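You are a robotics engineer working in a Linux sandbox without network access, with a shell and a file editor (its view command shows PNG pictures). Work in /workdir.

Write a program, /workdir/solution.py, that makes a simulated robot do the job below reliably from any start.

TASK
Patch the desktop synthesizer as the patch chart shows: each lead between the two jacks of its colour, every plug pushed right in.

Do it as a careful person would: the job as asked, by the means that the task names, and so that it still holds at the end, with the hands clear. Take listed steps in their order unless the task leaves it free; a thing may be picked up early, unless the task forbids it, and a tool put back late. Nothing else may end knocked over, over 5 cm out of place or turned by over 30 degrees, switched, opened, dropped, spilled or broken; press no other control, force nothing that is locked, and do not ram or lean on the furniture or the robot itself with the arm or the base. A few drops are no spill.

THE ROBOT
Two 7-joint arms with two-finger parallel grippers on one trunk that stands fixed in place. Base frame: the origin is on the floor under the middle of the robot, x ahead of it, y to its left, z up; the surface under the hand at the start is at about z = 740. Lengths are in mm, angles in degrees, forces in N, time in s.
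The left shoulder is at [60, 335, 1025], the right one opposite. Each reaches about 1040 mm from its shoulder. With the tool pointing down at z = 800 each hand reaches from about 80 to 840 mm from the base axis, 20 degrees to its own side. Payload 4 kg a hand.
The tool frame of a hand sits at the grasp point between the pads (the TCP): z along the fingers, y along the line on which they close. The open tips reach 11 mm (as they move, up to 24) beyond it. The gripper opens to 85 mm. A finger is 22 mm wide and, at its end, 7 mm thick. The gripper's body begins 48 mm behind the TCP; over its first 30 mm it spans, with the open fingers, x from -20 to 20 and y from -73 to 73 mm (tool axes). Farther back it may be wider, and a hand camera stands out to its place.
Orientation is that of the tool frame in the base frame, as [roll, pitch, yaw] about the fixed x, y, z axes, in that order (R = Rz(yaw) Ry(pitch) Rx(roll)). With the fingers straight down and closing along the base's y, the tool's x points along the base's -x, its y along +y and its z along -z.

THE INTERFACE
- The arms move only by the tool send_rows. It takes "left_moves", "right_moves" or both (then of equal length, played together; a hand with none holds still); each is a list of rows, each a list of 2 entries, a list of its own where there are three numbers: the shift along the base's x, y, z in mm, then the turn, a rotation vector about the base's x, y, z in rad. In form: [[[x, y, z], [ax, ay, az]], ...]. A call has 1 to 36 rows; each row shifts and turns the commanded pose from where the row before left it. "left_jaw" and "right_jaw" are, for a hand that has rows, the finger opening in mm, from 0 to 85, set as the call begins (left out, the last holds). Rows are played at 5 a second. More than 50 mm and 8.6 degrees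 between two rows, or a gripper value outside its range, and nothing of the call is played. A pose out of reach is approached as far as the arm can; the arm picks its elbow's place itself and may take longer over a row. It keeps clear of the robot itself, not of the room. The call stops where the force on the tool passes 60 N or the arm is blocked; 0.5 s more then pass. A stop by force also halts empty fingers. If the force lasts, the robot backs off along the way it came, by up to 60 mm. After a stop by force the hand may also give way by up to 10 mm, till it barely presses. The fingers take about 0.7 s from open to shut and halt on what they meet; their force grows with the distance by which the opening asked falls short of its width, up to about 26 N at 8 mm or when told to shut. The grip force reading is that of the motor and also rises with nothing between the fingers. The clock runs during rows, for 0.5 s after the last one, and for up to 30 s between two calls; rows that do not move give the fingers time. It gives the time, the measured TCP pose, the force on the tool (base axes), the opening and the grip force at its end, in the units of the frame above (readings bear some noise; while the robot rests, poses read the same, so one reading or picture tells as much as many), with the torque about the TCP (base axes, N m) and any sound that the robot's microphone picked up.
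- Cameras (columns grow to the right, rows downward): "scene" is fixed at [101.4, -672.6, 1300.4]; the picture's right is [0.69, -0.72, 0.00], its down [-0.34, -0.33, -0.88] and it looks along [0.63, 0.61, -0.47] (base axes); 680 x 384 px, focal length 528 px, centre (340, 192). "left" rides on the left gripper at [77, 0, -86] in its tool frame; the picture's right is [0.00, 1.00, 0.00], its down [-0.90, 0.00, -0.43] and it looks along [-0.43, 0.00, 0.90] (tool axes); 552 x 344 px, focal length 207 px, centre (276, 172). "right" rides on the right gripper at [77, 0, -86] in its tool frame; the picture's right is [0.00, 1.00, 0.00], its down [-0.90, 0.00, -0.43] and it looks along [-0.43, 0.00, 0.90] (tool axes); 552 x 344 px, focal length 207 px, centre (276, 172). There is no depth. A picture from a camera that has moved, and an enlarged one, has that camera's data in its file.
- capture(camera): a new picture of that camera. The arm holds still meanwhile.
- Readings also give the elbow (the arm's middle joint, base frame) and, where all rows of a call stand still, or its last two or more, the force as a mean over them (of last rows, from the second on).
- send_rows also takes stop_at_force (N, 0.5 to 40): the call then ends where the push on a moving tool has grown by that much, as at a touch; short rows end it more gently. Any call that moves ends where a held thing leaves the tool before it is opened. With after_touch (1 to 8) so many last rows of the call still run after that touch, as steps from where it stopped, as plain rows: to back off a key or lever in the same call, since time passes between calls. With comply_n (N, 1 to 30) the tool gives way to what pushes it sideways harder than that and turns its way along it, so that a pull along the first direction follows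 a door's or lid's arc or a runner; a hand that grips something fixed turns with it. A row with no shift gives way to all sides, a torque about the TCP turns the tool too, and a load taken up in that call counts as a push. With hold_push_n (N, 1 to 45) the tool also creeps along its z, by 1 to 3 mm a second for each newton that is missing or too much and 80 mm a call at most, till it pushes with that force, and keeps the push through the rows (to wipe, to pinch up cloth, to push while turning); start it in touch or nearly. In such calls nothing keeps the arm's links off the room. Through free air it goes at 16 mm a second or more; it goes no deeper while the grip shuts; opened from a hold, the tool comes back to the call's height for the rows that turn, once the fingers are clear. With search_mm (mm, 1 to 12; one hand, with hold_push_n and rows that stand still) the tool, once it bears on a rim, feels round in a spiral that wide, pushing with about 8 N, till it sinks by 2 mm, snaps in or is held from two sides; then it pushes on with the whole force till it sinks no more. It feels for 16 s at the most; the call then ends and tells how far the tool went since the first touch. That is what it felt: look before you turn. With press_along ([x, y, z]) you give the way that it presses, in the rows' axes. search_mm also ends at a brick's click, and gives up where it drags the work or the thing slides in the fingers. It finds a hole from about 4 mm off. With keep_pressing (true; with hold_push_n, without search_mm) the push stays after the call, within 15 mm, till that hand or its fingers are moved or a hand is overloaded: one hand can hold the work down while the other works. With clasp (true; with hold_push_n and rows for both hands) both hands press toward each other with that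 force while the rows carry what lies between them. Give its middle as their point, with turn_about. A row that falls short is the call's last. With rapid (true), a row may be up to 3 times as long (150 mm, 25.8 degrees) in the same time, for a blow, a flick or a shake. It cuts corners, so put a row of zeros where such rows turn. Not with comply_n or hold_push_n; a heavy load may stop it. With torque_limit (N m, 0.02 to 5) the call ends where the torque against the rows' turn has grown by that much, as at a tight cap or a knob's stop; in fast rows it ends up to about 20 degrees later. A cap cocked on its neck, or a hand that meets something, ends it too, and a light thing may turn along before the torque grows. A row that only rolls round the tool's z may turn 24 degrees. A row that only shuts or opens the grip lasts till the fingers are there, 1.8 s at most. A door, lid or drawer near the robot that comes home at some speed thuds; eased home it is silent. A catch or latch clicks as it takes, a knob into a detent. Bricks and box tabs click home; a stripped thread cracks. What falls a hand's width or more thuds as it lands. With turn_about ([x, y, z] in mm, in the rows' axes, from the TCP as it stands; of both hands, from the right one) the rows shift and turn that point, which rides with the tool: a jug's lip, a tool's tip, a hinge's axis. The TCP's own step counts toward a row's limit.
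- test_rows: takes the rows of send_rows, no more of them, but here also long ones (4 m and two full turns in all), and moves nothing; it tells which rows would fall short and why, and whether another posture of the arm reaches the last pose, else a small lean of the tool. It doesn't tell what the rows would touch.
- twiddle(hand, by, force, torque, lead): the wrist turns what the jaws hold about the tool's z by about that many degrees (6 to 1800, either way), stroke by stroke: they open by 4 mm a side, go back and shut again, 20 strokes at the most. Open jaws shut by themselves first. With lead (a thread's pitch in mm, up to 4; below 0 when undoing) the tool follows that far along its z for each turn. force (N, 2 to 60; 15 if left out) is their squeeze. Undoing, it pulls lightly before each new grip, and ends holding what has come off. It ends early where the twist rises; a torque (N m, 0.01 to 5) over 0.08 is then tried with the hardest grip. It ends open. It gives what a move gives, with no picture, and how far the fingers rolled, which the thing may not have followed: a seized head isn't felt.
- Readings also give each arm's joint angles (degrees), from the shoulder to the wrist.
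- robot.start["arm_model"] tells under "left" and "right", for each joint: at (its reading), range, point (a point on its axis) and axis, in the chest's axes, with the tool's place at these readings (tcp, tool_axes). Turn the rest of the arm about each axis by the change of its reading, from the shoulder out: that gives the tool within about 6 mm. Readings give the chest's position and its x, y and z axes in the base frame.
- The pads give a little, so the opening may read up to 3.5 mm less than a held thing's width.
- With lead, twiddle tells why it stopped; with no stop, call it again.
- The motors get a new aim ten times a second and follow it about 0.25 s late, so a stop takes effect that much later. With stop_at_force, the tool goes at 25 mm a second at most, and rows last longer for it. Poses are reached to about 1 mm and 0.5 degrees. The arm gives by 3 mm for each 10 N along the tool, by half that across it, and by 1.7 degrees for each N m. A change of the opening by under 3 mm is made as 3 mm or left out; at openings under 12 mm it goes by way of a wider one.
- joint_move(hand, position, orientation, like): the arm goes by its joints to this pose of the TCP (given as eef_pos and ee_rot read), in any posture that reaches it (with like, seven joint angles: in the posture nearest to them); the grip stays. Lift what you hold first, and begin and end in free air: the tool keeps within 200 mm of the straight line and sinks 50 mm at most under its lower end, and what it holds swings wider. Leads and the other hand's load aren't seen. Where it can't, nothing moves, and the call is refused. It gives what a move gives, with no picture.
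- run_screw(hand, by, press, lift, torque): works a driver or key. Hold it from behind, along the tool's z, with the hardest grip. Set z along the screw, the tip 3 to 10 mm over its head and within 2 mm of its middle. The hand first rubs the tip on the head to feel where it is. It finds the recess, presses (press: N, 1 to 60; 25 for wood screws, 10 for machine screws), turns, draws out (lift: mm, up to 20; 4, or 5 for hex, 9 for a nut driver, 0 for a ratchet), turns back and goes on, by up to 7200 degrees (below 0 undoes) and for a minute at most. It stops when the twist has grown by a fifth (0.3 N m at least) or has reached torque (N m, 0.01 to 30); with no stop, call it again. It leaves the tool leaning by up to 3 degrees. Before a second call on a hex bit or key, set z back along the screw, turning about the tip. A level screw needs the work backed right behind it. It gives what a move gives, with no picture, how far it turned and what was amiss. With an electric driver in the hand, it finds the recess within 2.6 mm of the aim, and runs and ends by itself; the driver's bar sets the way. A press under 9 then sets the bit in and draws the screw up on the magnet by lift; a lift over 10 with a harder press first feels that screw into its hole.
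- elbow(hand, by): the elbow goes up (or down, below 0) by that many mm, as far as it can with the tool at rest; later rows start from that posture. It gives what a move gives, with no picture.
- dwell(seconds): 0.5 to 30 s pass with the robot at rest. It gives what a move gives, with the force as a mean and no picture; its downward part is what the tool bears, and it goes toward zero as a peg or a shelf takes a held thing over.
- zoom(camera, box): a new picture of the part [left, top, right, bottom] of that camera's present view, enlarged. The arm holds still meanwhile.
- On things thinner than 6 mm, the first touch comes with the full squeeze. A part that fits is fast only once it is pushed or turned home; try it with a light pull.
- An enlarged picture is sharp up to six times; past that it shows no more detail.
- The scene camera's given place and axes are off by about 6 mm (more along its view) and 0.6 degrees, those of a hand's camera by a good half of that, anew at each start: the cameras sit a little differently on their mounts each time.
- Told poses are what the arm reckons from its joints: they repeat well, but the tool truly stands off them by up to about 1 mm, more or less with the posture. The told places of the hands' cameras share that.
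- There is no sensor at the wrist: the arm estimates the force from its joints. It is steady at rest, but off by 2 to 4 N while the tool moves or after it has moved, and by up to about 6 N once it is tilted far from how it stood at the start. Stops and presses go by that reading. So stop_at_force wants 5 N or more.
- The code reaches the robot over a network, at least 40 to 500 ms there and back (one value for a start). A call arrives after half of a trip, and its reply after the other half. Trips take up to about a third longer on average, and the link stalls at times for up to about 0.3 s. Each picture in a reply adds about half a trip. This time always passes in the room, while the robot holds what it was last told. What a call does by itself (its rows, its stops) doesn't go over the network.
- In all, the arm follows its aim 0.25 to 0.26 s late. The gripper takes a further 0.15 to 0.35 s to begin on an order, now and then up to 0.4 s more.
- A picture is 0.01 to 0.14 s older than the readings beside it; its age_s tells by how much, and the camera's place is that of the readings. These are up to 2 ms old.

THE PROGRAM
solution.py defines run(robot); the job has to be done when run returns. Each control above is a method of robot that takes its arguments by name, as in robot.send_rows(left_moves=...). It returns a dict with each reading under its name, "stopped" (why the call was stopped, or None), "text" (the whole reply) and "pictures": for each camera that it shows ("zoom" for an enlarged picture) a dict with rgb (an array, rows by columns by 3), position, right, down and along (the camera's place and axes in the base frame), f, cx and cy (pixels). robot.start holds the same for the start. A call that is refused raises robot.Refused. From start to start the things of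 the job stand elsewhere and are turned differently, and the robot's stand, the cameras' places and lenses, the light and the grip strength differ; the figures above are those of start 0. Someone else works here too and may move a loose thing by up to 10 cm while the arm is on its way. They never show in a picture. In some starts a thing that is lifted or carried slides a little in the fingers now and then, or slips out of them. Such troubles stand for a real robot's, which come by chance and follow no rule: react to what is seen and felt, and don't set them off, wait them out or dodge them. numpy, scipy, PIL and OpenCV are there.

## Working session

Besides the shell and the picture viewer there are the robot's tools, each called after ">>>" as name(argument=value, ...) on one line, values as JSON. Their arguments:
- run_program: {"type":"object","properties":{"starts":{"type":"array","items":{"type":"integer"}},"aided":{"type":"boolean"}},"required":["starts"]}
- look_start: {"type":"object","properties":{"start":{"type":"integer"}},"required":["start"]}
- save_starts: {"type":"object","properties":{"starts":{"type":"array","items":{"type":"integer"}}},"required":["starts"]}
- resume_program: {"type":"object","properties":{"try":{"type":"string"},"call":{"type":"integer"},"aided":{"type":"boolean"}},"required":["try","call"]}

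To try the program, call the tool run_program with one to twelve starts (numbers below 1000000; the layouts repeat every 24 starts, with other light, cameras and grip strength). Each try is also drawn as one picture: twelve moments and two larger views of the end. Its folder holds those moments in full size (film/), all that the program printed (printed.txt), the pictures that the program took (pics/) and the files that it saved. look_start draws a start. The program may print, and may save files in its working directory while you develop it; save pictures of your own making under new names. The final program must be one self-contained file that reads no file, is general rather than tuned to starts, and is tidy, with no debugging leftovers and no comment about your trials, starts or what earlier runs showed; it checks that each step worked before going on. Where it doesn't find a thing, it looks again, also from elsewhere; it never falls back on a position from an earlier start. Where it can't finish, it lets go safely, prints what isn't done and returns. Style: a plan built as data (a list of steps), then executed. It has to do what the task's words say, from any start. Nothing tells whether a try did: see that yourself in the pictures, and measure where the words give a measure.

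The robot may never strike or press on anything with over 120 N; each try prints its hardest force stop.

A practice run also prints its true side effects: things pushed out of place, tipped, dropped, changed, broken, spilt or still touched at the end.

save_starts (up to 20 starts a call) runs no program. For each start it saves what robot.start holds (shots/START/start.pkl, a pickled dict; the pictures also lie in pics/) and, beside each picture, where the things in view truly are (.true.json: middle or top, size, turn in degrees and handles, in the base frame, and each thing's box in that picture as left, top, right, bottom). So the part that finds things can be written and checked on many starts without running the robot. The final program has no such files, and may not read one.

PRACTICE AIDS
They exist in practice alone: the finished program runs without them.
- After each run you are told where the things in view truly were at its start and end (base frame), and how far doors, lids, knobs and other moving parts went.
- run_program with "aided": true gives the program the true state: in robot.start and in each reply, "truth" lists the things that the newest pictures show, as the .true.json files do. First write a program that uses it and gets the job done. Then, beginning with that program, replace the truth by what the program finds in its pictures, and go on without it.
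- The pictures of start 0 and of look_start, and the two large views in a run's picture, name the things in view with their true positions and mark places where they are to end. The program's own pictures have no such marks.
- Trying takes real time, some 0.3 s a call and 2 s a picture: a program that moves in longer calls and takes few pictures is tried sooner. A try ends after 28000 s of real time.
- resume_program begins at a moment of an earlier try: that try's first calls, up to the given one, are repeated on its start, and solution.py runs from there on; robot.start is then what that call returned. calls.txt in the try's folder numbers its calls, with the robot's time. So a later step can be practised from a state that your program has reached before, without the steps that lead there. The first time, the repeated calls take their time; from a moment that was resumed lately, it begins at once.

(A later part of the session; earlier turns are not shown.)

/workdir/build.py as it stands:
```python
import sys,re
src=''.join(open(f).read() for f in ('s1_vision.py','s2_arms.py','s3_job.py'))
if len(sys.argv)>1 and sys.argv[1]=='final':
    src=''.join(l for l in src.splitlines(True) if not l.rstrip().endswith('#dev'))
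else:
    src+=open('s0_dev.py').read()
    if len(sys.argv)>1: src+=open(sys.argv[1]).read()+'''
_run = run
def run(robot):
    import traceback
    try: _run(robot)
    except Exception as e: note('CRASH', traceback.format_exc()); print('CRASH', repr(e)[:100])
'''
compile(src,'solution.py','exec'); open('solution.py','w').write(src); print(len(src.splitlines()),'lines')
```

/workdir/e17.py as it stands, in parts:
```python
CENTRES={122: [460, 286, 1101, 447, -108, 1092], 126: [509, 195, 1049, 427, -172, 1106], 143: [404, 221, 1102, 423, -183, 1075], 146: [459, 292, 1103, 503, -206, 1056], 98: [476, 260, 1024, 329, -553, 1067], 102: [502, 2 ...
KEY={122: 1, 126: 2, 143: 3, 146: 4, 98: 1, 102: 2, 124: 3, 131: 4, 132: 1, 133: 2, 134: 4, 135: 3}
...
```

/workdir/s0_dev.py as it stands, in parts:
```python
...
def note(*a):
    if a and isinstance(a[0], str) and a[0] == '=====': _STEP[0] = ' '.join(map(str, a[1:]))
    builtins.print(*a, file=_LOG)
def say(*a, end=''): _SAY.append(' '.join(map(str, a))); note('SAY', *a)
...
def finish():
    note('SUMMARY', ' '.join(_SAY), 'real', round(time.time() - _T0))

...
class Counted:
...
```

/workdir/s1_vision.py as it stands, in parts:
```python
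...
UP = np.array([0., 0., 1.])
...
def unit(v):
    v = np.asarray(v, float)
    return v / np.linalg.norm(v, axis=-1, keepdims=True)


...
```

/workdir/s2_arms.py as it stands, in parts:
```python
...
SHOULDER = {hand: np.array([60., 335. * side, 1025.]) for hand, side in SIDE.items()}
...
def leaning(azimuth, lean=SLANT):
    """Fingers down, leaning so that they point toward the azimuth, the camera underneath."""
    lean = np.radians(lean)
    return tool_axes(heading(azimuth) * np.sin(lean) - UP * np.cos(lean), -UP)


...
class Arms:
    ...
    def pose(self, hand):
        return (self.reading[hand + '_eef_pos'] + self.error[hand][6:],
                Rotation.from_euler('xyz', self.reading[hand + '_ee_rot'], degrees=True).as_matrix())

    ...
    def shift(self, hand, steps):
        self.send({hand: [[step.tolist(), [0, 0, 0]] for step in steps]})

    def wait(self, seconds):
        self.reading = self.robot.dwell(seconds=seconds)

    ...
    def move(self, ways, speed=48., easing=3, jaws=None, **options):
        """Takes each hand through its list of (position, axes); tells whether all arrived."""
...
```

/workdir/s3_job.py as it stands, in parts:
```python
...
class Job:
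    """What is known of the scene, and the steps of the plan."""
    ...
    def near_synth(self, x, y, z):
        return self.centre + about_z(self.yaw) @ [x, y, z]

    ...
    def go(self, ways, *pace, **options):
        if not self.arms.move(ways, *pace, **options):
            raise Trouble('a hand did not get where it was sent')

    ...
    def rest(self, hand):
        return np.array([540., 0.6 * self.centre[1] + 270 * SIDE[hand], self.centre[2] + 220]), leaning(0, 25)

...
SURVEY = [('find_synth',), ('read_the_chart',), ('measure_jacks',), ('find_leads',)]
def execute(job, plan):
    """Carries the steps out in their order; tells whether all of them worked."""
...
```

>>> run_program(starts=[122,126,143,146,98,102,124,131,132,133,134,135], aided=true)

```text
start 122: the program ran to its end; ended at 435 s after 231 calls; force stops 0; side effects: none; picture: runs/046_start122/film.png
truly, at the start (base frame, mm): red synth lead middle [651.0, -215.0, 756.0]; red patch plug middle [635.0, -106.0, 760.0], turned 180.0 degrees; red patch plug middle [673.0, -107.0, 760.0], turned -2.0 degrees; blue synth lead middle [748.0, 475.0, 756.0]; blue patch plug middle [726.0, 368.0, 760.0], turned 176.0 degrees; blue patch plug middle [764.0, 367.0, 760.0], turned 0.0 degrees; yellow synth lead middle [803.0, -219.0, 756.0]; yellow patch plug middle [787.0, -110.0, 760.0], turned 180.0 degrees; yellow patch plug middle [825.0, -112.0, 760.0], turned -3.0 degrees; green synth lead middle [596.0, 480.0, 756.0]; green patch plug middle [574.0, 372.0, 760.0], turned 176.0 degrees; green patch plug middle [612.0, 371.0, 760.0], turned 1.0 degrees; orange synth lead middle [824.0, 473.0, 756.0]; orange patch plug middle [802.0, 365.0, 760.0], turned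 177.0 degrees; orange patch plug middle [840.0, 364.0, 760.0], turned 0.0 degrees; purple synth lead middle [727.0, -217.0, 756.0]
truly, at the end (base frame, mm): red synth lead middle [651.0, -215.0, 756.0]; red patch plug middle [635.0, -106.0, 760.0], turned -180.0 degrees; red patch plug middle [673.0, -107.0, 760.0], turned -3.0 degrees; blue synth lead middle [748.0, 475.0, 756.0]; blue patch plug middle [726.0, 368.0, 760.0], turned 177.0 degrees; blue patch plug middle [764.0, 367.0, 760.0], turned -1.0 degrees; yellow synth lead middle [803.0, -219.0, 756.0]; yellow patch plug middle [787.0, -110.0, 760.0], turned 180.0 degrees; yellow patch plug middle [825.0, -112.0, 760.0], turned -3.0 degrees; green synth lead middle [596.0, 480.0, 756.0]; green patch plug middle [574.0, 372.0, 760.0], turned 177.0 degrees; green patch plug middle [612.0, 371.0, 760.0], turned -1.0 degrees; orange synth lead middle [824.0, 473.0, 756.0]; orange patch plug middle [802.0, 365.0, 760.0], turned 178.0 degrees; orange patch plug middle [840.0, 364.0, 760.0], turned -1.0 degrees; purple synth lead middle [727.0, -217.0, 756.0]

start 126: the program ran to its end; ended at 338 s after 190 calls; force stops 0; side effects: patch synth is still touched; picture: runs/046_start126/film.png
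truly, at the start (base frame, mm): red synth lead middle [661.0, -271.0, 756.0]; red patch plug middle [641.0, -163.0, 760.0], turned -178.0 degrees; red patch plug middle [679.0, -163.0, 760.0], turned 0.0 degrees; blue synth lead middle [731.0, 422.0, 756.0]; blue patch plug middle [713.0, 313.0, 760.0], turned 178.0 degrees; blue patch plug middle [751.0, 314.0, 760.0], turned 2.0 degrees; yellow synth lead middle [813.0, -270.0, 756.0]; yellow patch plug middle [793.0, -162.0, 760.0], turned -178.0 degrees; yellow patch plug middle [831.0, -162.0, 760.0], turned 0.0 degrees; green synth lead middle [579.0, 421.0, 756.0]; green patch plug middle [561.0, 312.0, 760.0], turned 178.0 degrees; green patch plug middle [599.0, 312.0, 760.0], turned 3.0 degrees; orange synth lead middle [807.0, 422.0, 756.0]; orange patch plug middle [789.0, 314.0, 760.0], turned 179.0 degrees; orange patch plug middle [827.0, 314.0, 760.0], turned 3.0 degrees; purple synth lead middle [737.0, -271.0, 756.0]
truly, at the end (base frame, mm): red synth lead middle [661.0, -271.0, 756.0]; red patch plug middle [641.0, -163.0, 760.0], turned -178.0 degrees; red patch plug middle [679.0, -163.0, 760.0], turned -2.0 degrees; blue synth lead middle [731.0, 422.0, 756.0]; blue patch plug middle [713.0, 313.0, 760.0], turned 179.0 degrees; blue patch plug middle [751.0, 314.0, 760.0], turned 1.0 degrees; yellow synth lead middle [813.0, -270.0, 756.0]; yellow patch plug middle [793.0, -162.0, 760.0], turned -178.0 degrees; yellow patch plug middle [831.0, -162.0, 760.0], turned -3.0 degrees; green synth lead middle [579.0, 421.0, 756.0]; green patch plug middle [561.0, 312.0, 760.0], turned 179.0 degrees; green patch plug middle [599.0, 312.0, 760.0], turned 1.0 degrees; orange synth lead middle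 [807.0, 422.0, 756.0]; orange patch plug middle [789.0, 314.0, 760.0], turned 180.0 degrees; orange patch plug middle [827.0, 314.0, 760.0], turned 1.0 degrees; purple synth lead middle [737.0, -271.0, 756.0]

start 143: the program ran to its end; ended at 344 s after 189 calls; force stops 0; side effects: patch synth is still touched; picture: runs/046_start143/film.png
truly, at the start (base frame, mm): red synth lead middle [664.0, -220.0, 756.0]; red patch plug middle [645.0, -111.0, 760.0], turned -179.0 degrees; red patch plug middle [683.0, -111.0, 760.0], turned -1.0 degrees; blue synth lead middle [741.0, 473.0, 756.0]; blue patch plug middle [722.0, 365.0, 760.0], turned 178.0 degrees; blue patch plug middle [759.0, 365.0, 760.0], turned 1.0 degrees; yellow synth lead middle [816.0, -220.0, 756.0]; yellow patch plug middle [797.0, -111.0, 760.0], turned -179.0 degrees; yellow patch plug middle [835.0, -111.0, 760.0], turned -1.0 degrees; green synth lead middle [589.0, 473.0, 756.0]; green patch plug middle [570.0, 365.0, 760.0], turned 177.0 degrees; green patch plug middle [607.0, 365.0, 760.0], turned 2.0 degrees; orange synth lead middle [817.0, 473.0, 756.0]; orange patch plug middle [798.0, 365.0, 760.0], turned 178.0 degrees; orange patch plug middle [835.0, 365.0, 760.0], turned 2.0 degrees; purple synth lead middle [740.0, -220.0, 756.0]
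truly, at the end (base frame, mm): red synth lead middle [664.0, -220.0, 756.0]; red patch plug middle [645.0, -111.0, 760.0], turned -175.0 degrees; red patch plug middle [683.0, -111.0, 760.0], turned -5.0 degrees; blue synth lead middle [741.0, 473.0, 756.0]; blue patch plug middle [722.0, 365.0, 760.0], turned 179.0 degrees; blue patch plug middle [759.0, 365.0, 760.0], turned 0.0 degrees; yellow synth lead middle [816.0, -220.0, 756.0]; yellow patch plug middle [797.0, -111.0, 760.0], turned -174.0 degrees; yellow patch plug middle [835.0, -111.0, 760.0], turned -8.0 degrees; green synth lead middle [589.0, 473.0, 756.0]; green patch plug middle [570.0, 365.0, 760.0], turned 178.0 degrees; green patch plug middle [607.0, 365.0, 760.0], turned 1.0 degrees; orange synth lead middle [817.0, 473.0, 756.0]; orange patch plug middle [798.0, 365.0, 760.0], turned 177.0 degrees; orange patch plug middle [835.0, 365.0, 760.0], turned 6.0 degrees; purple synth lead middle [740.0, -220.0, 756.0]

start 146: the program ran to its end; ended at 364 s after 100 calls; force stops 0; side effects: patch synth is still touched; picture: runs/046_start146/film.png
truly, at the start (base frame, mm): red synth lead middle [651.0, -215.0, 756.0]; red patch plug middle [635.0, -106.0, 760.0], turned 180.0 degrees; red patch plug middle [673.0, -107.0, 760.0], turned -2.0 degrees; blue synth lead middle [748.0, 475.0, 756.0]; blue patch plug middle [726.0, 368.0, 760.0], turned 176.0 degrees; blue patch plug middle [764.0, 367.0, 760.0], turned 0.0 degrees; yellow synth lead middle [803.0, -219.0, 756.0]; yellow patch plug middle [787.0, -110.0, 760.0], turned 180.0 degrees; yellow patch plug middle [825.0, -112.0, 760.0], turned -3.0 degrees; green synth lead middle [596.0, 480.0,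 756.0]; green patch plug middle [574.0, 372.0, 760.0], turned 176.0 degrees; green patch plug middle [612.0, 371.0, 760.0], turned 1.0 degrees; orange synth lead middle [824.0, 473.0, 756.0]; orange patch plug middle [802.0, 365.0, 760.0], turned 177.0 degrees; orange patch plug middle [840.0, 364.0, 760.0], turned 0.0 degrees; purple synth lead middle [727.0, -217.0, 756.0]
truly, at the end (base frame, mm): red synth lead middle [651.0, -215.0, 756.0]; red patch plug middle [635.0, -106.0, 760.0], turned -178.0 degrees; red patch plug middle [673.0, -107.0, 760.0], turned -3.0 degrees; blue synth lead middle [748.0, 475.0, 756.0]; blue patch plug middle [726.0, 368.0, 760.0], turned 178.0 degrees; blue patch plug middle [764.0, 367.0, 760.0], turned -1.0 degrees; yellow synth lead middle [803.0, -219.0, 756.0]; yellow patch plug middle [787.0, -110.0, 760.0], turned -180.0 degrees; yellow patch plug middle [825.0, -112.0, 760.0], turned -3.0 degrees; green synth lead middle [596.0, 480.0, 756.0]; green patch plug middle [574.0, 372.0, 760.0], turned 177.0 degrees; green patch plug middle [612.0, 371.0, 760.0], turned -1.0 degrees; orange synth lead middle [824.0, 473.0, 756.0]; orange patch plug middle [802.0, 365.0, 760.0], turned 177.0 degrees; orange patch plug middle [840.0, 364.0, 760.0], turned -1.0 degrees; purple synth lead middle [727.0, -217.0, 756.0]

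start 98: the program ran to its end; ended at 396 s after 228 calls; force stops 0; side effects: none; picture: runs/046_start98/film.png
truly, at the start (base frame, mm): red synth lead middle [651.0, -215.0, 756.0]; red patch plug middle [635.0, -106.0, 760.0], turned 180.0 degrees; red patch plug middle [673.0, -107.0, 760.0], turned -2.0 degrees; blue synth lead middle [748.0, 475.0, 756.0]; blue patch plug middle [726.0, 368.0, 760.0], turned 176.0 degrees; blue patch plug middle [764.0, 367.0, 760.0], turned 0.0 degrees; yellow synth lead middle [803.0, -219.0, 756.0]; yellow patch plug middle [787.0, -110.0, 760.0], turned 180.0 degrees; green synth lead middle [596.0, 480.0, 756.0]; green patch plug middle [574.0, 372.0, 760.0], turned 176.0 degrees; green patch plug middle [612.0, 371.0, 760.0], turned 1.0 degrees; orange synth lead middle [824.0, 473.0, 756.0]; orange patch plug middle [802.0, 365.0, 760.0], turned 177.0 degrees; orange patch plug middle [840.0, 364.0, 760.0], turned 0.0 degrees; purple synth lead middle [727.0, -217.0, 756.0]; purple patch plug middle [711.0, -108.0, 760.0], turned 180.0 degrees
truly, at the end (base frame, mm): red synth lead middle [651.0, -215.0, 756.0]; red patch plug middle [635.0, -106.0, 760.0], turned -179.0 degrees; red patch plug middle [673.0, -107.0, 760.0], turned -4.0 degrees; blue synth lead middle [748.0, 475.0, 756.0]; blue patch plug middle [726.0, 368.0, 760.0], turned 177.0 degrees; blue patch plug middle [764.0, 367.0, 760.0], turned -1.0 degrees; yellow synth lead middle [803.0, -219.0, 756.0]; yellow patch plug middle [787.0, -110.0, 760.0], turned -180.0 degrees; yellow patch plug middle [825.0, -112.0, 760.0], turned -4.0 degrees; green synth lead middle [596.0, 480.0, 756.0]; green patch plug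 middle [574.0, 372.0, 760.0], turned 177.0 degrees; green patch plug middle [612.0, 371.0, 760.0], turned -1.0 degrees; orange synth lead middle [824.0, 473.0, 756.0]; orange patch plug middle [802.0, 365.0, 760.0], turned 177.0 degrees; orange patch plug middle [840.0, 364.0, 760.0], turned -1.0 degrees; purple synth lead middle [727.0, -217.0, 756.0]

start 102: the program ran to its end; ended at 346 s after 216 calls; force stops 0; side effects: patch synth is still touched; picture: runs/046_start102/film.png
truly, at the start (base frame, mm): red synth lead middle [661.0, -271.0, 756.0]; red patch plug middle [641.0, -163.0, 760.0], turned -178.0 degrees; red patch plug middle [679.0, -163.0, 760.0], turned 0.0 degrees; blue synth lead middle [731.0, 422.0, 756.0]; blue patch plug middle [713.0, 313.0, 760.0], turned 178.0 degrees; blue patch plug middle [751.0, 314.0, 760.0], turned 2.0 degrees; yellow synth lead middle [813.0, -270.0, 756.0]; yellow patch plug middle [793.0, -162.0, 760.0], turned -178.0 degrees; yellow patch plug middle [831.0, -162.0, 760.0], turned 0.0 degrees; green synth lead middle [579.0, 421.0, 756.0]; green patch plug middle [561.0, 312.0, 760.0], turned 178.0 degrees; green patch plug middle [599.0, 312.0, 760.0], turned 3.0 degrees; orange synth lead middle [807.0, 422.0, 756.0]; orange patch plug middle [789.0, 314.0, 760.0], turned 179.0 degrees; orange patch plug middle [827.0, 314.0, 760.0], turned 3.0 degrees; purple synth lead middle [737.0, -271.0, 756.0]
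truly, at the end (base frame, mm): red synth lead middle [661.0, -271.0, 756.0]; red patch plug middle [641.0, -163.0, 760.0], turned -4.0 degrees; red patch plug middle [679.0, -163.0, 760.0], turned -2.0 degrees; blue synth lead middle [731.0, 422.0, 756.0]; blue patch plug middle [713.0, 313.0, 760.0], turned 180.0 degrees; blue patch plug middle [751.0, 314.0, 760.0], turned 1.0 degrees; yellow synth lead middle [813.0, -270.0, 756.0]; yellow patch plug middle [793.0, -162.0, 760.0], turned -3.0 degrees; yellow patch plug middle [831.0, -162.0, 760.0], turned 0.0 degrees; green synth lead middle [579.0, 420.0, 756.0]; green patch plug middle [562.0, 312.0, 760.0], turned 179.0 degrees; green patch plug middle [599.0, 312.0, 760.0], turned 1.0 degrees; orange synth lead middle [807.0, 422.0, 756.0]; orange patch plug middle [790.0, 314.0, 760.0], turned 179.0 degrees; orange patch plug middle [827.0, 314.0, 760.0], turned 1.0 degrees; purple synth lead middle [737.0, -271.0, 756.0]

start 124: the program ran to its end; ended at 396 s after 248 calls; force stops 0; side effects: none; picture: runs/046_start124/film.png
truly, at the start (base frame, mm): red synth lead middle [654.0, -217.0, 756.0]; red patch plug middle [636.0, -109.0, 760.0], turned -179.0 degrees; red patch plug middle [674.0, -109.0, 760.0], turned -1.0 degrees; blue synth lead middle [736.0, 474.0, 756.0]; blue patch plug middle [717.0, 366.0, 760.0], turned 177.0 degrees; blue patch plug middle [754.0, 366.0, 760.0], turned 1.0 degrees; yellow synth lead middle [806.0, -219.0, 756.0]; yellow patch plug middle [788.0, -110.0, 760.0], turned -179.0 degrees; yellow patch plug middle [826.0, -111.0, 760.0], turned -1.0 degrees; green synth lead middle [585.0, 476.0, 756.0]; green patch plug middle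 [565.0, 368.0, 760.0], turned 177.0 degrees; green patch plug middle [602.0, 367.0, 760.0], turned 2.0 degrees; orange synth lead middle [812.0, 474.0, 756.0]; orange patch plug middle [793.0, 366.0, 760.0], turned 178.0 degrees; orange patch plug middle [830.0, 365.0, 760.0], turned 1.0 degrees; purple synth lead middle [730.0, -218.0, 756.0]
truly, at the end (base frame, mm): red synth lead middle [654.0, -217.0, 756.0]; red patch plug middle [636.0, -109.0, 760.0], turned -179.0 degrees; red patch plug middle [674.0, -109.0, 760.0], turned -3.0 degrees; blue synth lead middle [736.0, 474.0, 756.0]; blue patch plug middle [717.0, 366.0, 760.0], turned 179.0 degrees; blue patch plug middle [754.0, 366.0, 760.0], turned 1.0 degrees; yellow synth lead middle [806.0, -219.0, 756.0]; yellow patch plug middle [788.0, -110.0, 760.0], turned -179.0 degrees; yellow patch plug middle [826.0, -111.0, 760.0], turned -19.0 degrees; green synth lead middle [585.0, 476.0, 756.0]; green patch plug middle [565.0, 368.0, 760.0], turned 179.0 degrees; green patch plug middle [602.0, 367.0, 760.0], turned 0.0 degrees; orange synth lead middle [812.0, 474.0, 756.0]; orange patch plug middle [793.0, 366.0, 760.0], turned 179.0 degrees; orange patch plug middle [830.0, 365.0, 760.0], turned 0.0 degrees; purple synth lead middle [730.0, -218.0, 756.0]

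start 131: the program ran to its end; ended at 343 s after 91 calls; force stops 0; side effects: none; picture: runs/046_start131/film.png
truly, at the start (base frame, mm): red synth lead middle [661.0, -314.0, 756.0]; red patch plug middle [638.0, -206.0, 760.0], turned -176.0 degrees; red patch plug middle [675.0, -205.0, 760.0], turned 1.0 degrees; blue synth lead middle [711.0, 381.0, 756.0]; blue patch plug middle [696.0, 273.0, 760.0], turned 180.0 degrees; blue patch plug middle [734.0, 274.0, 760.0], turned 4.0 degrees; yellow synth lead middle [812.0, -308.0, 756.0]; yellow patch plug middle [789.0, -200.0, 760.0], turned -177.0 degrees; yellow patch plug middle [827.0, -199.0, 760.0], turned 1.0 degrees; green synth lead middle [559.0, 376.0, 756.0]; green patch plug middle [544.0, 267.0, 760.0], turned 180.0 degrees; green patch plug middle [582.0, 268.0, 760.0], turned 5.0 degrees; orange synth lead middle [787.0, 384.0, 756.0]; orange patch plug middle [772.0, 275.0, 760.0], turned -179.0 degrees; orange patch plug middle [810.0, 277.0, 760.0], turned 4.0 degrees; purple synth lead middle [737.0, -311.0, 756.0]
truly, at the end (base frame, mm): red synth lead middle [661.0, -314.0, 756.0]; red patch plug middle [638.0, -206.0, 760.0], turned -174.0 degrees; red patch plug middle [675.0, -205.0, 760.0], turned 2.0 degrees; blue synth lead middle [711.0, 381.0, 756.0]; blue patch plug middle [696.0, 273.0, 760.0], turned -179.0 degrees; blue patch plug middle [734.0, 274.0, 760.0], turned 3.0 degrees; yellow synth lead middle [812.0, -308.0, 756.0]; yellow patch plug middle [789.0, -200.0, 760.0], turned -177.0 degrees; yellow patch plug middle [827.0, -199.0, 760.0], turned -1.0 degrees; green synth lead middle [559.0, 376.0, 756.0]; green patch plug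 middle [544.0, 267.0, 760.0], turned -178.0 degrees; green patch plug middle [582.0, 268.0, 760.0], turned 3.0 degrees; orange synth lead middle [787.0, 384.0, 756.0]; orange patch plug middle [772.0, 275.0, 760.0], turned -179.0 degrees; orange patch plug middle [810.0, 277.0, 760.0], turned 3.0 degrees; purple synth lead middle [737.0, -311.0, 756.0]

start 132: the program ran to its end; ended at 423 s after 258 calls; force stops 0; side effects: none; picture: runs/046_start132/film.png
truly, at the start (base frame, mm): red synth lead middle [649.0, -312.0, 756.0]; red patch plug middle [629.0, -204.0, 760.0], turned -178.0 degrees; red patch plug middle [667.0, -204.0, 760.0], turned 0.0 degrees; blue synth lead middle [721.0, 381.0, 756.0]; blue patch plug middle [703.0, 272.0, 760.0], turned 178.0 degrees; blue patch plug middle [741.0, 272.0, 760.0], turned 2.0 degrees; yellow synth lead middle [801.0, -312.0, 756.0]; yellow patch plug middle [781.0, -204.0, 760.0], turned -178.0 degrees; yellow patch plug middle [819.0, -203.0, 760.0], turned -1.0 degrees; green synth lead middle [569.0, 380.0, 756.0]; green patch plug middle [551.0, 271.0, 760.0], turned 178.0 degrees; green patch plug middle [589.0, 272.0, 760.0], turned 3.0 degrees; orange synth lead middle [797.0, 381.0, 756.0]; orange patch plug middle [779.0, 273.0, 760.0], turned 179.0 degrees; orange patch plug middle [817.0, 273.0, 760.0], turned 2.0 degrees; purple synth lead middle [725.0, -312.0, 756.0]
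truly, at the end (base frame, mm): red synth lead middle [649.0, -312.0, 756.0]; red patch plug middle [629.0, -204.0, 760.0], turned -178.0 degrees; red patch plug middle [667.0, -204.0, 760.0], turned -3.0 degrees; blue synth lead middle [721.0, 381.0, 756.0]; blue patch plug middle [703.0, 272.0, 760.0], turned 180.0 degrees; blue patch plug middle [741.0, 272.0, 760.0], turned 1.0 degrees; yellow synth lead middle [801.0, -312.0, 756.0]; yellow patch plug middle [781.0, -204.0, 760.0], turned -178.0 degrees; yellow patch plug middle [819.0, -203.0, 760.0], turned -1.0 degrees; green synth lead middle [569.0, 380.0, 756.0]; green patch plug middle [551.0, 271.0, 760.0], turned 179.0 degrees; green patch plug middle [589.0, 272.0, 760.0], turned 1.0 degrees; orange synth lead middle [797.0, 381.0, 756.0]; orange patch plug middle [779.0, 273.0, 760.0], turned 179.0 degrees; orange patch plug middle [817.0, 273.0, 760.0], turned 1.0 degrees; purple synth lead middle [725.0, -312.0, 756.0]

start 133: the program ran to its end; ended at 435 s after 266 calls; force stops 0; side effects: none; picture: runs/046_start133/film.png
truly, at the start (base frame, mm): red synth lead middle [663.0, -334.0, 756.0]; red patch plug middle [642.0, -226.0, 760.0], turned -178.0 degrees; red patch plug middle [680.0, -226.0, 760.0], turned 0.0 degrees; blue synth lead middle [727.0, 360.0, 756.0]; blue patch plug middle [710.0, 251.0, 760.0], turned 179.0 degrees; blue patch plug middle [748.0, 252.0, 760.0], turned 2.0 degrees; yellow synth lead middle [815.0, -332.0, 756.0]; yellow patch plug middle [794.0, -224.0, 760.0], turned -178.0 degrees; yellow patch plug middle [832.0, -223.0, 760.0], turned 0.0 degrees; green synth lead middle [575.0, 357.0, 756.0]; green patch plug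 middle [558.0, 249.0, 760.0], turned 178.0 degrees; green patch plug middle [596.0, 249.0, 760.0], turned 3.0 degrees; orange synth lead middle [803.0, 361.0, 756.0]; orange patch plug middle [786.0, 252.0, 760.0], turned 179.0 degrees; orange patch plug middle [824.0, 253.0, 760.0], turned 3.0 degrees; purple synth lead middle [739.0, -333.0, 756.0]
truly, at the end (base frame, mm): red synth lead middle [663.0, -334.0, 756.0]; red patch plug middle [642.0, -226.0, 760.0], turned -177.0 degrees; red patch plug middle [680.0, -226.0, 760.0], turned 0.0 degrees; blue synth lead middle [727.0, 360.0, 756.0]; blue patch plug middle [710.0, 251.0, 760.0], turned 180.0 degrees; blue patch plug middle [748.0, 252.0, 760.0], turned 1.0 degrees; yellow synth lead middle [815.0, -332.0, 756.0]; yellow patch plug middle [794.0, -224.0, 760.0], turned -178.0 degrees; yellow patch plug middle [832.0, -223.0, 760.0], turned 0.0 degrees; green synth lead middle [575.0, 357.0, 756.0]; green patch plug middle [558.0, 249.0, 760.0], turned -180.0 degrees; green patch plug middle [596.0, 249.0, 760.0], turned 2.0 degrees; orange synth lead middle [803.0, 361.0, 756.0]; orange patch plug middle [786.0, 252.0, 760.0], turned -180.0 degrees; orange patch plug middle [824.0, 253.0, 760.0], turned 2.0 degrees; purple synth lead middle [739.0, -333.0, 756.0]

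start 134: the program ran to its end; ended at 366 s after 99 calls; force stops 0; side effects: none; picture: runs/046_start134/film.png
truly, at the start (base frame, mm): red synth lead middle [644.0, -331.0, 756.0]; red patch plug middle [624.0, -223.0, 760.0], turned -178.0 degrees; red patch plug middle [662.0, -223.0, 760.0], turned 0.0 degrees; blue synth lead middle [713.0, 362.0, 756.0]; blue patch plug middle [695.0, 254.0, 760.0], turned 178.0 degrees; blue patch plug middle [733.0, 254.0, 760.0], turned 2.0 degrees; yellow synth lead middle [796.0, -330.0, 756.0]; yellow patch plug middle [776.0, -222.0, 760.0], turned -178.0 degrees; yellow patch plug middle [814.0, -221.0, 760.0], turned 0.0 degrees; green synth lead middle [561.0, 361.0, 756.0]; green patch plug middle [543.0, 252.0, 760.0], turned 178.0 degrees; green patch plug middle [581.0, 252.0, 760.0], turned 3.0 degrees; orange synth lead middle [789.0, 363.0, 756.0]; orange patch plug middle [771.0, 254.0, 760.0], turned 179.0 degrees; orange patch plug middle [809.0, 255.0, 760.0], turned 3.0 degrees; purple synth lead middle [720.0, -331.0, 756.0]
truly, at the end (base frame, mm): red synth lead middle [644.0, -331.0, 756.0]; red patch plug middle [624.0, -223.0, 760.0], turned -176.0 degrees; red patch plug middle [662.0, -223.0, 760.0], turned 0.0 degrees; blue synth lead middle [713.0, 362.0, 756.0]; blue patch plug middle [695.0, 253.0, 760.0], turned -180.0 degrees; blue patch plug middle [733.0, 254.0, 760.0], turned 1.0 degrees; yellow synth lead middle [796.0, -330.0, 756.0]; yellow patch plug middle [776.0, -222.0, 760.0], turned -178.0 degrees; yellow patch plug middle [814.0, -221.0, 760.0], turned -3.0 degrees; green synth lead middle [561.0, 361.0, 756.0]; green patch plug middle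 [543.0, 252.0, 760.0], turned 180.0 degrees; green patch plug middle [581.0, 252.0, 760.0], turned 1.0 degrees; orange synth lead middle [789.0, 363.0, 756.0]; orange patch plug middle [771.0, 254.0, 760.0], turned 180.0 degrees; orange patch plug middle [809.0, 255.0, 760.0], turned 1.0 degrees; purple synth lead middle [720.0, -331.0, 756.0]

start 135: the program ran to its end; ended at 365 s after 196 calls; force stops 0; side effects: patch synth is still touched; picture: runs/046_start135/film.png
truly, at the start (base frame, mm): red synth lead middle [660.0, -329.0, 756.0]; red patch plug middle [638.0, -221.0, 760.0], turned -177.0 degrees; red patch plug middle [676.0, -220.0, 760.0], turned 1.0 degrees; blue synth lead middle [715.0, 366.0, 756.0]; blue patch plug middle [699.0, 257.0, 760.0], turned 179.0 degrees; blue patch plug middle [737.0, 258.0, 760.0], turned 3.0 degrees; yellow synth lead middle [812.0, -324.0, 756.0]; yellow patch plug middle [790.0, -217.0, 760.0], turned -177.0 degrees; yellow patch plug middle [828.0, -216.0, 760.0], turned 1.0 degrees; green synth lead middle [563.0, 361.0, 756.0]; green patch plug middle [547.0, 252.0, 760.0], turned 179.0 degrees; green patch plug middle [585.0, 253.0, 760.0], turned 4.0 degrees; orange synth lead middle [791.0, 368.0, 756.0]; orange patch plug middle [775.0, 259.0, 760.0], turned -180.0 degrees; orange patch plug middle [813.0, 260.0, 760.0], turned 4.0 degrees; purple synth lead middle [736.0, -327.0, 756.0]
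truly, at the end (base frame, mm): red synth lead middle [660.0, -329.0, 756.0]; red patch plug middle [638.0, -221.0, 760.0], turned -177.0 degrees; red patch plug middle [676.0, -220.0, 760.0], turned 1.0 degrees; blue synth lead middle [715.0, 366.0, 756.0]; blue patch plug middle [699.0, 257.0, 760.0], turned -178.0 degrees; blue patch plug middle [737.0, 258.0, 760.0], turned 3.0 degrees; yellow synth lead middle [812.0, -324.0, 756.0]; yellow patch plug middle [790.0, -217.0, 760.0], turned -176.0 degrees; yellow patch plug middle [828.0, -216.0, 760.0], turned 0.0 degrees; green synth lead middle [563.0, 361.0, 756.0]; green patch plug middle [547.0, 252.0, 760.0], turned -179.0 degrees; green patch plug middle [585.0, 253.0, 760.0], turned 3.0 degrees; orange synth lead middle [791.0, 368.0, 756.0]; orange patch plug middle [775.0, 259.0, 760.0], turned -179.0 degrees; orange patch plug middle [813.0, 260.0, 760.0], turned 2.0 degrees; purple synth lead middle [736.0, -327.0, 756.0]
```

```bash
cd /workdir; for s in 122 98 132 126 102 133 143 124 135 146 131 134; do echo "== $s $(grep SUMMARY runs/046_start$s/log.txt | cut -c1-100)"; grep -E "^W [0-9]" runs/046_start$s/log.txt | awk '{printf "%s/%s ", $3, $4}' | cut -c1-400; echo; done; grep -E "^W [0-9]" runs/046_start102/log.txt | cut -c1-260 | tail -12
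```

```text
== 122 SUMMARY V 1 14 0 END 173 real 702
12.1/-1.1 13.7/-0.9 13.4/-0.3 15.5/0.8 12.5/-1.4 17.1/1.6 11.5/-0.1 15.7/-0.3 11.3/-1.3 9.8/-0.1 16.4/-0.6 16.0/0.1 14.7/1.1 12.4/-0.3 12.9/-1.0 13.6/-1.7 15.5/-1.0 12.5/-0.3 16.8/-0.1 11.5/-0.5 13.5/-0.5 13.6/-0.8 18.2/0.2 13.6/-0.2 

== 98 SUMMARY V 1 14 0 END 169 real 701
12.2/-1.2 12.7/-0.1 12.7/-1.7 12.3/-1.6 18.8/-0.1 10.0/-0.9 13.6/-1.7 12.7/-0.6 14.2/-2.8 15.9/0.0 16.5/-2.7 14.0/-2.7 12.6/-0.5 12.6/-1.1 10.7/0.0 15.8/-1.3 17.8/-0.3 12.4/-2.6 13.3/-1.5 11.0/-1.0 13.7/-1.7 13.1/-1.9 17.0/0.1 13.0/-2.0 

== 132 SUMMARY V 1 14 0 END 194 real 703
10.8/-1.0 11.8/-2.4 15.7/-1.8 13.2/-1.6 11.2/-1.5 11.2/-2.9 16.6/-0.1 15.0/-1.9 15.9/-0.8 12.2/-0.8 13.4/-1.8 14.4/-1.7 10.7/-1.0 11.0/-2.1 14.5/-2.4 15.1/-1.6 10.6/-1.2 16.2/-1.4 12.8/-0.6 13.9/-1.2 14.1/-2.0 16.1/-1.4 12.6/-1.6 14.5/-2.4 13.2/-2.4 11.6/-0.6 15.4/-1.5 

== 126 SUMMARY V 2 20 0 END 140 real 701
16.8/1.8 19.6/0.3 19.7/0.2 19.1/0.7 23.8/0.7 19.6/0.3 20.6/1.9 23.3/-0.1 20.0/2.1 24.7/3.7 24.1/5.0 21.4/8.0 17.6/5.8 21.2/6.3 21.0/7.5 21.0/7.6 19.6/8.6 19.9/8.7 19.4/6.7 18.9/6.5 

== 102 SUMMARY V 2 20 0 END 160 real 704
15.0/-2.0 19.1/-2.0 17.4/-2.1 20.4/-1.5 21.4/-2.8 23.4/-1.8 17.2/-1.4 21.3/-0.7 21.4/-1.6 24.6/-2.0 22.8/0.7 22.7/2.4 18.0/1.6 15.7/-0.6 21.5/-1.3 21.5/-0.1 19.2/-0.2 19.9/0.4 22.4/2.5 18.2/1.4 23.5/3.7 22.7/5.1 20.9/5.9 

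== 133 SUMMARY V 2 20 0 END 200 real 701
16.6/0.6 19.1/0.6 21.0/1.2 17.4/0.4 17.7/0.9 18.5/0.7 20.8/1.6 20.4/0.3 17.4/-0.3 18.5/0.6 20.5/1.1 20.2/0.8 18.2/0.4 18.4/0.5 19.0/1.5 18.6/1.1 20.3/0.6 22.5/1.0 21.3/0.8 19.7/0.4 18.1/1.5 18.2/0.5 20.7/0.7 21.0/1.4 16.0/1.3 18.0/1.7 17.3/0.9 18.0/0.3 

== 143 SUMMARY V 3 28 0 END 139 real 704
24.4/0.1 28.1/-0.7 26.9/-1.3 26.8/0.7 28.0/0.6 29.0/1.0 30.6/2.2 28.2/0.2 29.7/0.4 27.5/0.5 27.9/-0.6 30.9/1.4 29.2/0.9 33.2/6.3 29.8/6.5 27.9/6.6 31.2/8.8 28.4/9.6 25.7/7.5 30.5/9.5 

== 124 SUMMARY V 3 28 0 END 186 real 702
25.1/2.6 26.6/3.6 29.3/2.9 29.5/2.6 28.2/2.6 27.7/2.6 28.9/1.4 29.4/2.4 25.1/2.7 26.3/0.6 26.8/1.5 27.6/2.2 31.3/-1.2 28.3/1.5 24.2/0.8 25.8/2.5 25.2/0.5 31.2/2.2 31.5/1.8 26.0/3.3 25.5/0.9 27.3/1.6 24.3/1.7 29.9/3.2 26.4/2.2 26.0/3.5 

== 135 SUMMARY V 3 28 0 END 144 real 704
24.2/0.7 26.7/0.4 28.0/-0.1 27.5/-1.0 27.8/-1.1 28.9/0.5 28.6/-0.2 28.6/-1.3 26.1/-1.7 27.9/-0.4 28.7/-1.3 28.3/-0.3 28.5/-0.6 29.4/0.6 31.8/0.4 25.6/-1.5 31.3/0.7 30.5/3.7 29.2/3.5 28.4/4.0 28.6/5.6 

== 146 SUMMARY V 4 20 15 END 68 real 709
14.6/-1.6 19.6/-1.2 21.6/-0.7 19.1/-0.4 22.3/-1.4 18.6/-2.1 19.3/-1.5 21.6/-0.4 18.2/-2.3 23.9/-1.0 22.1/-0.1 

== 131 SUMMARY V 4 20 15 END 61 real 703
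16.4/0.1 19.5/0.8 21.6/2.4 19.5/0.9 20.6/1.4 17.7/-0.4 22.6/0.6 23.1/1.7 21.3/0.8 22.4/2.4 

== 134 SUMMARY V 4 20 15 END 67 real 707
16.7/0.6 19.3/-2.1 18.1/-2.2 20.3/0.0 19.5/-0.8 20.1/0.5 17.8/-1.2 20.9/1.4 16.3/-1.1 20.3/-1.4 23.9/-0.1 

W 72 22.7 2.4 [('bl', 180.0), ('bl', 1.0), ('gr', 180.0), ('gr', 1.0), ('or', 180.0), ('or', 1.0), ('re', -178.0), ('re', -2.0), ('ye', -178.0), ('ye', 0.0)]
W 80 18.0 1.6 [('bl', 180.0), ('bl', 1.0), ('gr', 180.0), ('gr', 1.0), ('or', 180.0), ('or', 1.0), ('re', -178.0), ('re', -2.0), ('ye', -178.0), ('ye', 0.0)]
W 88 15.7 -0.6 [('bl', 180.0), ('bl', 1.0), ('gr', -180.0), ('gr', 1.0), ('or', 180.0), ('or', 1.0), ('re', -178.0), ('re', -2.0), ('ye', -178.0), ('ye', -1.0)]
W 96 21.5 -1.3 [('bl', 180.0), ('bl', 1.0), ('gr', -180.0), ('gr', 1.0), ('or', 180.0), ('or', 1.0), ('re', -177.0), ('re', -2.0), ('ye', -177.0), ('ye', -1.0)]
W 104 21.5 -0.1 [('bl', 180.0), ('bl', 1.0), ('gr', 180.0), ('gr', 1.0), ('or', 180.0), ('or', 1.0), ('re', -177.0), ('re', -2.0), ('ye', -177.0), ('ye', -1.0)]
W 112 19.2 -0.2 [('bl', 180.0), ('bl', 1.0), ('gr', 180.0), ('gr', 1.0), ('or', 179.0), ('or', 1.0), ('re', -176.0), ('re', -2.0), ('ye', -177.0), ('ye', 0.0)]
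W 120 19.9 0.4 [('bl', 180.0), ('bl', 1.0), ('gr', 179.0), ('gr', 1.0), ('or', 178.0), ('or', 1.0), ('re', -176.0), ('re', -2.0), ('ye', -177.0), ('ye', 0.0)]
W 128 22.4 2.5 [('bl', 180.0), ('bl', 1.0), ('gr', 179.0), ('gr', 1.0), ('or', 178.0), ('or', 1.0), ('re', -175.0), ('re', -2.0), ('ye', -177.0), ('ye', 0.0)]
W 136 18.2 1.4 [('bl', 180.0), ('bl', 1.0), ('gr', 179.0), ('gr', 1.0), ('or', 178.0), ('or', 1.0), ('re', -173.0), ('re', -2.0), ('ye', -155.0), ('ye', 0.0)]
W 144 23.5 3.7 [('bl', 180.0), ('bl', 1.0), ('gr', 179.0), ('gr', 1.0), ('or', 176.0), ('or', 1.0), ('re', -148.0), ('re', -2.0), ('ye', -14.0), ('ye', 0.0)]
W 152 22.7 5.1 [('bl', 180.0), ('bl', 1.0), ('gr', 179.0), ('gr', 1.0), ('or', 169.0), ('or', 1.0), ('re', -8.0), ('re', -2.0), ('ye', -5.0), ('ye', 0.0)]
W 160 20.9 5.9 [('bl', 180.0), ('bl', 1.0), ('gr', 179.0), ('gr', 1.0), ('or', 179.0), ('or', 1.0), ('re', -4.0), ('re', -2.0), ('ye', -3.0), ('ye', 0.0)]
```

```bash
cd /workdir; for s in 126 102; do echo == $s; grep -B1 -E "^W [0-9]" runs/046_start$s/log.txt | grep -v "^W" | grep -v "^--" | cut -c1-150 | awk 'NR%2==0'; done; sed -n 1,3p runs/046_start126/calls.txt; tail -3 runs/046_start126/calls.txt | cut -c1-400
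```

```text
== 126
   t 21.6 R 40.7 l [660.7, 222.1, 831.0] [179.8, 9.9, 160.2] F [0.6, 0.4, -0.3] w 0.0 q [-10, 52, -37, 79, 36, 51, 166]
   t 38.5 R 80.7 l [659.3, 222.3, 831.5] [179.9, 9.8, 160.2] F [1.4, -1.1, 0.1] w 0.0 q [-10, 52, -37, 79, 36, 51, 165]
   t 75.0 R 145.2 l [657.7, 224.3, 830.9] [179.8, 9.9, 160.2] F [2.2, 2.1, -0.3] w 0.0 q [-10, 51, -37, 79, 36, 50, 165]
   t 111.4 R 212.0 l [655.8, 227.3, 826.6] [179.9, 9.8, 160.2] F [-0.2, 0.0, -0.7] w 0.0 q [-11, 52, -37, 80, 37, 50, 165]
   t 147.9 R 283.6 l [653.2, 224.1, 824.7] [179.9, 9.9, 160.2] F [0.7, 1.3, 3.1] w 0.0 q [-10, 51, -36, 81, 36, 49, 165]
   t 184.2 R 361.2 l [653.5, 223.9, 824.7] [179.8, 9.9, 160.1] F [-0.2, 1.1, 7.4] w 0.0 q [-10, 52, -37, 81, 37, 50, 164]
   t 220.7 R 440.4 l [653.3, 223.9, 824.7] [179.9, 9.9, 160.2] F [0.2, 1.7, 5.7] w 0.0 q [-10, 52, -37, 81, 36, 49, 165]
   t 256.8 R 517.0 l [653.3, 223.7, 824.8] [179.8, 10.2, 160.2] F [2.4, 1.7, 7.0] w 0.0 q [-11, 52, -37, 81, 37, 49, 164]
   t 293.1 R 598.1 l [653.9, 223.6, 824.6] [180.0, 9.9, 160.1] F [-4.7, 2.6, 8.1] w 0.0 q [-11, 52, -38, 81, 37, 50, 164]
   t 329.3 R 680.9 l [653.9, 223.5, 824.6] [179.9, 10.5, 160.1] F [1.2, 1.4, 5.9] w 0.0 q [-11, 52, -37, 81, 37, 48, 164]
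== 102
   t 18.5 R 39.6 l [656.0, 215.8, 830.5] [-179.8, 10.0, 160.2] F [-0.1, -1.0, 0.3] w 0.0 q [-9, 51, -36, 80, 35, 50, 165]
   t 33.7 R 74.9 l [656.2, 216.1, 831.6] [-179.8, 10.0, 160.2] F [0.4, -1.4, 0.8] w 0.0 q [-10, 51, -37, 80, 36, 50, 165]
   t 66.6 R 132.1 l [656.3, 215.9, 828.8] [-179.8, 10.1, 160.2] F [2.1, -0.6, 0.5] w 0.0 q [-9, 51, -36, 80, 36, 50, 165]
   t 99.4 R 190.6 l [657.6, 215.6, 828.8] [-179.8, 10.1, 160.2] F [1.3, -0.1, 1.6] w 0.0 q [-9, 52, -36, 79, 35, 50, 165]
   t 132.2 R 253.1 l [656.9, 215.9, 825.3] [-179.8, 10.0, 160.2] F [1.3, -0.3, 0.3] w 0.0 q [-10, 52, -37, 80, 36, 50, 165]
   t 164.9 R 320.9 l [657.7, 217.2, 824.3] [-179.9, 10.0, 160.2] F [1.4, 1.3, 4.7] w 0.0 q [-9, 52, -35, 80, 35, 49, 165]
   t 197.8 R 389.3 l [659.2, 212.9, 825.1] [-179.8, 10.0, 160.2] F [1.4, -0.7, 1.7] w 0.0 q [-9, 52, -37, 79, 36, 50, 164]
   t 230.5 R 454.1 l [658.9, 215.7, 824.5] [-179.8, 10.1, 160.2] F [0.1, -0.9, 2.2] w 0.0 q [-9, 52, -36, 79, 35, 49, 165]
   t 263.4 R 519.2 l [659.4, 215.8, 824.6] [-179.8, 10.1, 160.2] F [2.7, -1.6, 2.7] w 0.0 q [-9, 52, -36, 79, 35, 49, 165]
   t 296.3 R 594.1 l [657.6, 217.1, 824.4] [-179.9, 9.9, 160.2] F [0.2, -0.2, 3.7] w 0.0 q [-9, 52, -36, 80, 36, 50, 165]
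   t 329.3 R 666.1 l [659.6, 214.9, 824.5] [-180.0, 9.8, 160.2] F [-2.2, 0.2, 7.4] w 0.0 q [-9, 52, -36, 79, 35, 50, 165]
1 2.0 s send_rows
2 2.2 s capture
3 2.6 s capture
188 334.0 s send_rows
189 336.1 s send_rows
190 338.3 s send_rows
```

```bash
cd /workdir; python3 - <<'EOF'
src=open('e17.py').read().split('KEY=')[0]
src+='''KEY={122: 1, 126: 2, 143: 3, 146: 4, 98: 5, 102: 6, 124: 1, 131: 2, 132: 3, 133: 4, 134: 5, 135: 6}
VAR={1: (4, 0), 2: (-4, 0), 3: (9, 0), 4: (-9, 0), 5: (0, 9), 6: (0, -9)}

def run(robot):
    job = Job(Counted(robot)); arms = job.arms
    execute(job, SURVEY[:1])
    v = KEY[min(CENTRES, key=lambda s: np.linalg.norm(np.subtract(CENTRES[s], np.r_[robot.start['left_eef_pos'], robot.start['right_eef_pos']])))]
    side = np.r_[VAR[v], 0.]
    say('V', v, side)
    def plugs():
        return sorted((t['name'][:2], *map(int, t['centre']), t['yaw']) for t in robot.capture(camera='scene')['truth'] if 'plug' in t['name'])
    h = 'left'; axes = leaning(-20, 10)
    spot = job.near_synth(-36, 140, 0)
    arms.move({'right': [job.rest('right')]})
    job.go({h: [(spot + 160 * UP, axes), (spot + 45 * UP, axes)]}, 36, jaws={h: 0})
    first = plugs(); note('W', first)
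    arms.move({h: [(spot + 5 * UP, axes)]}, 2, 1, stop_at_force=6)
    arms.shift(h, [4 * UP] * 2); arms.wait(1)
    f0 = arms.reading[h + '_force']; z = arms.pose(h)[0]
    way = 0.2 * unit((SHOULDER[h] - spot) * [1, 1, 0]) - UP
    d = 21
    for k in range(1000):
        arms.shift(h, [z - arms.pose(h)[0]] + [way * d / 4] * 4 + [side / 3] * 3 + [0 * UP] * 12)
        f = np.subtract(arms.reading[h + '_force'], f0)
        arms.shift(h, [-side] + [-way * d / 2] * 2)
        if k % 2 == 0:
            now = plugs()
            note('W', k, f.round(), now)
            if any(p[3] != 760 for p in now) or any(abs(np.linalg.norm(np.subtract(p[1:4], q[1:4])) - 38) > 4 for p, q in zip(now, now[1:]) if p[0] == q[0]):
                say('EVENT', k, [p[:4] for p in now if p[:4] not in [q[:4] for q in first]]); break
        if time.time() - _T0 > 600: break
    say('END', k)
    finish()
'''
open('e18.py','w').write(src)
EOF
python3 build.py e18.py
```

```text
1304 lines
```

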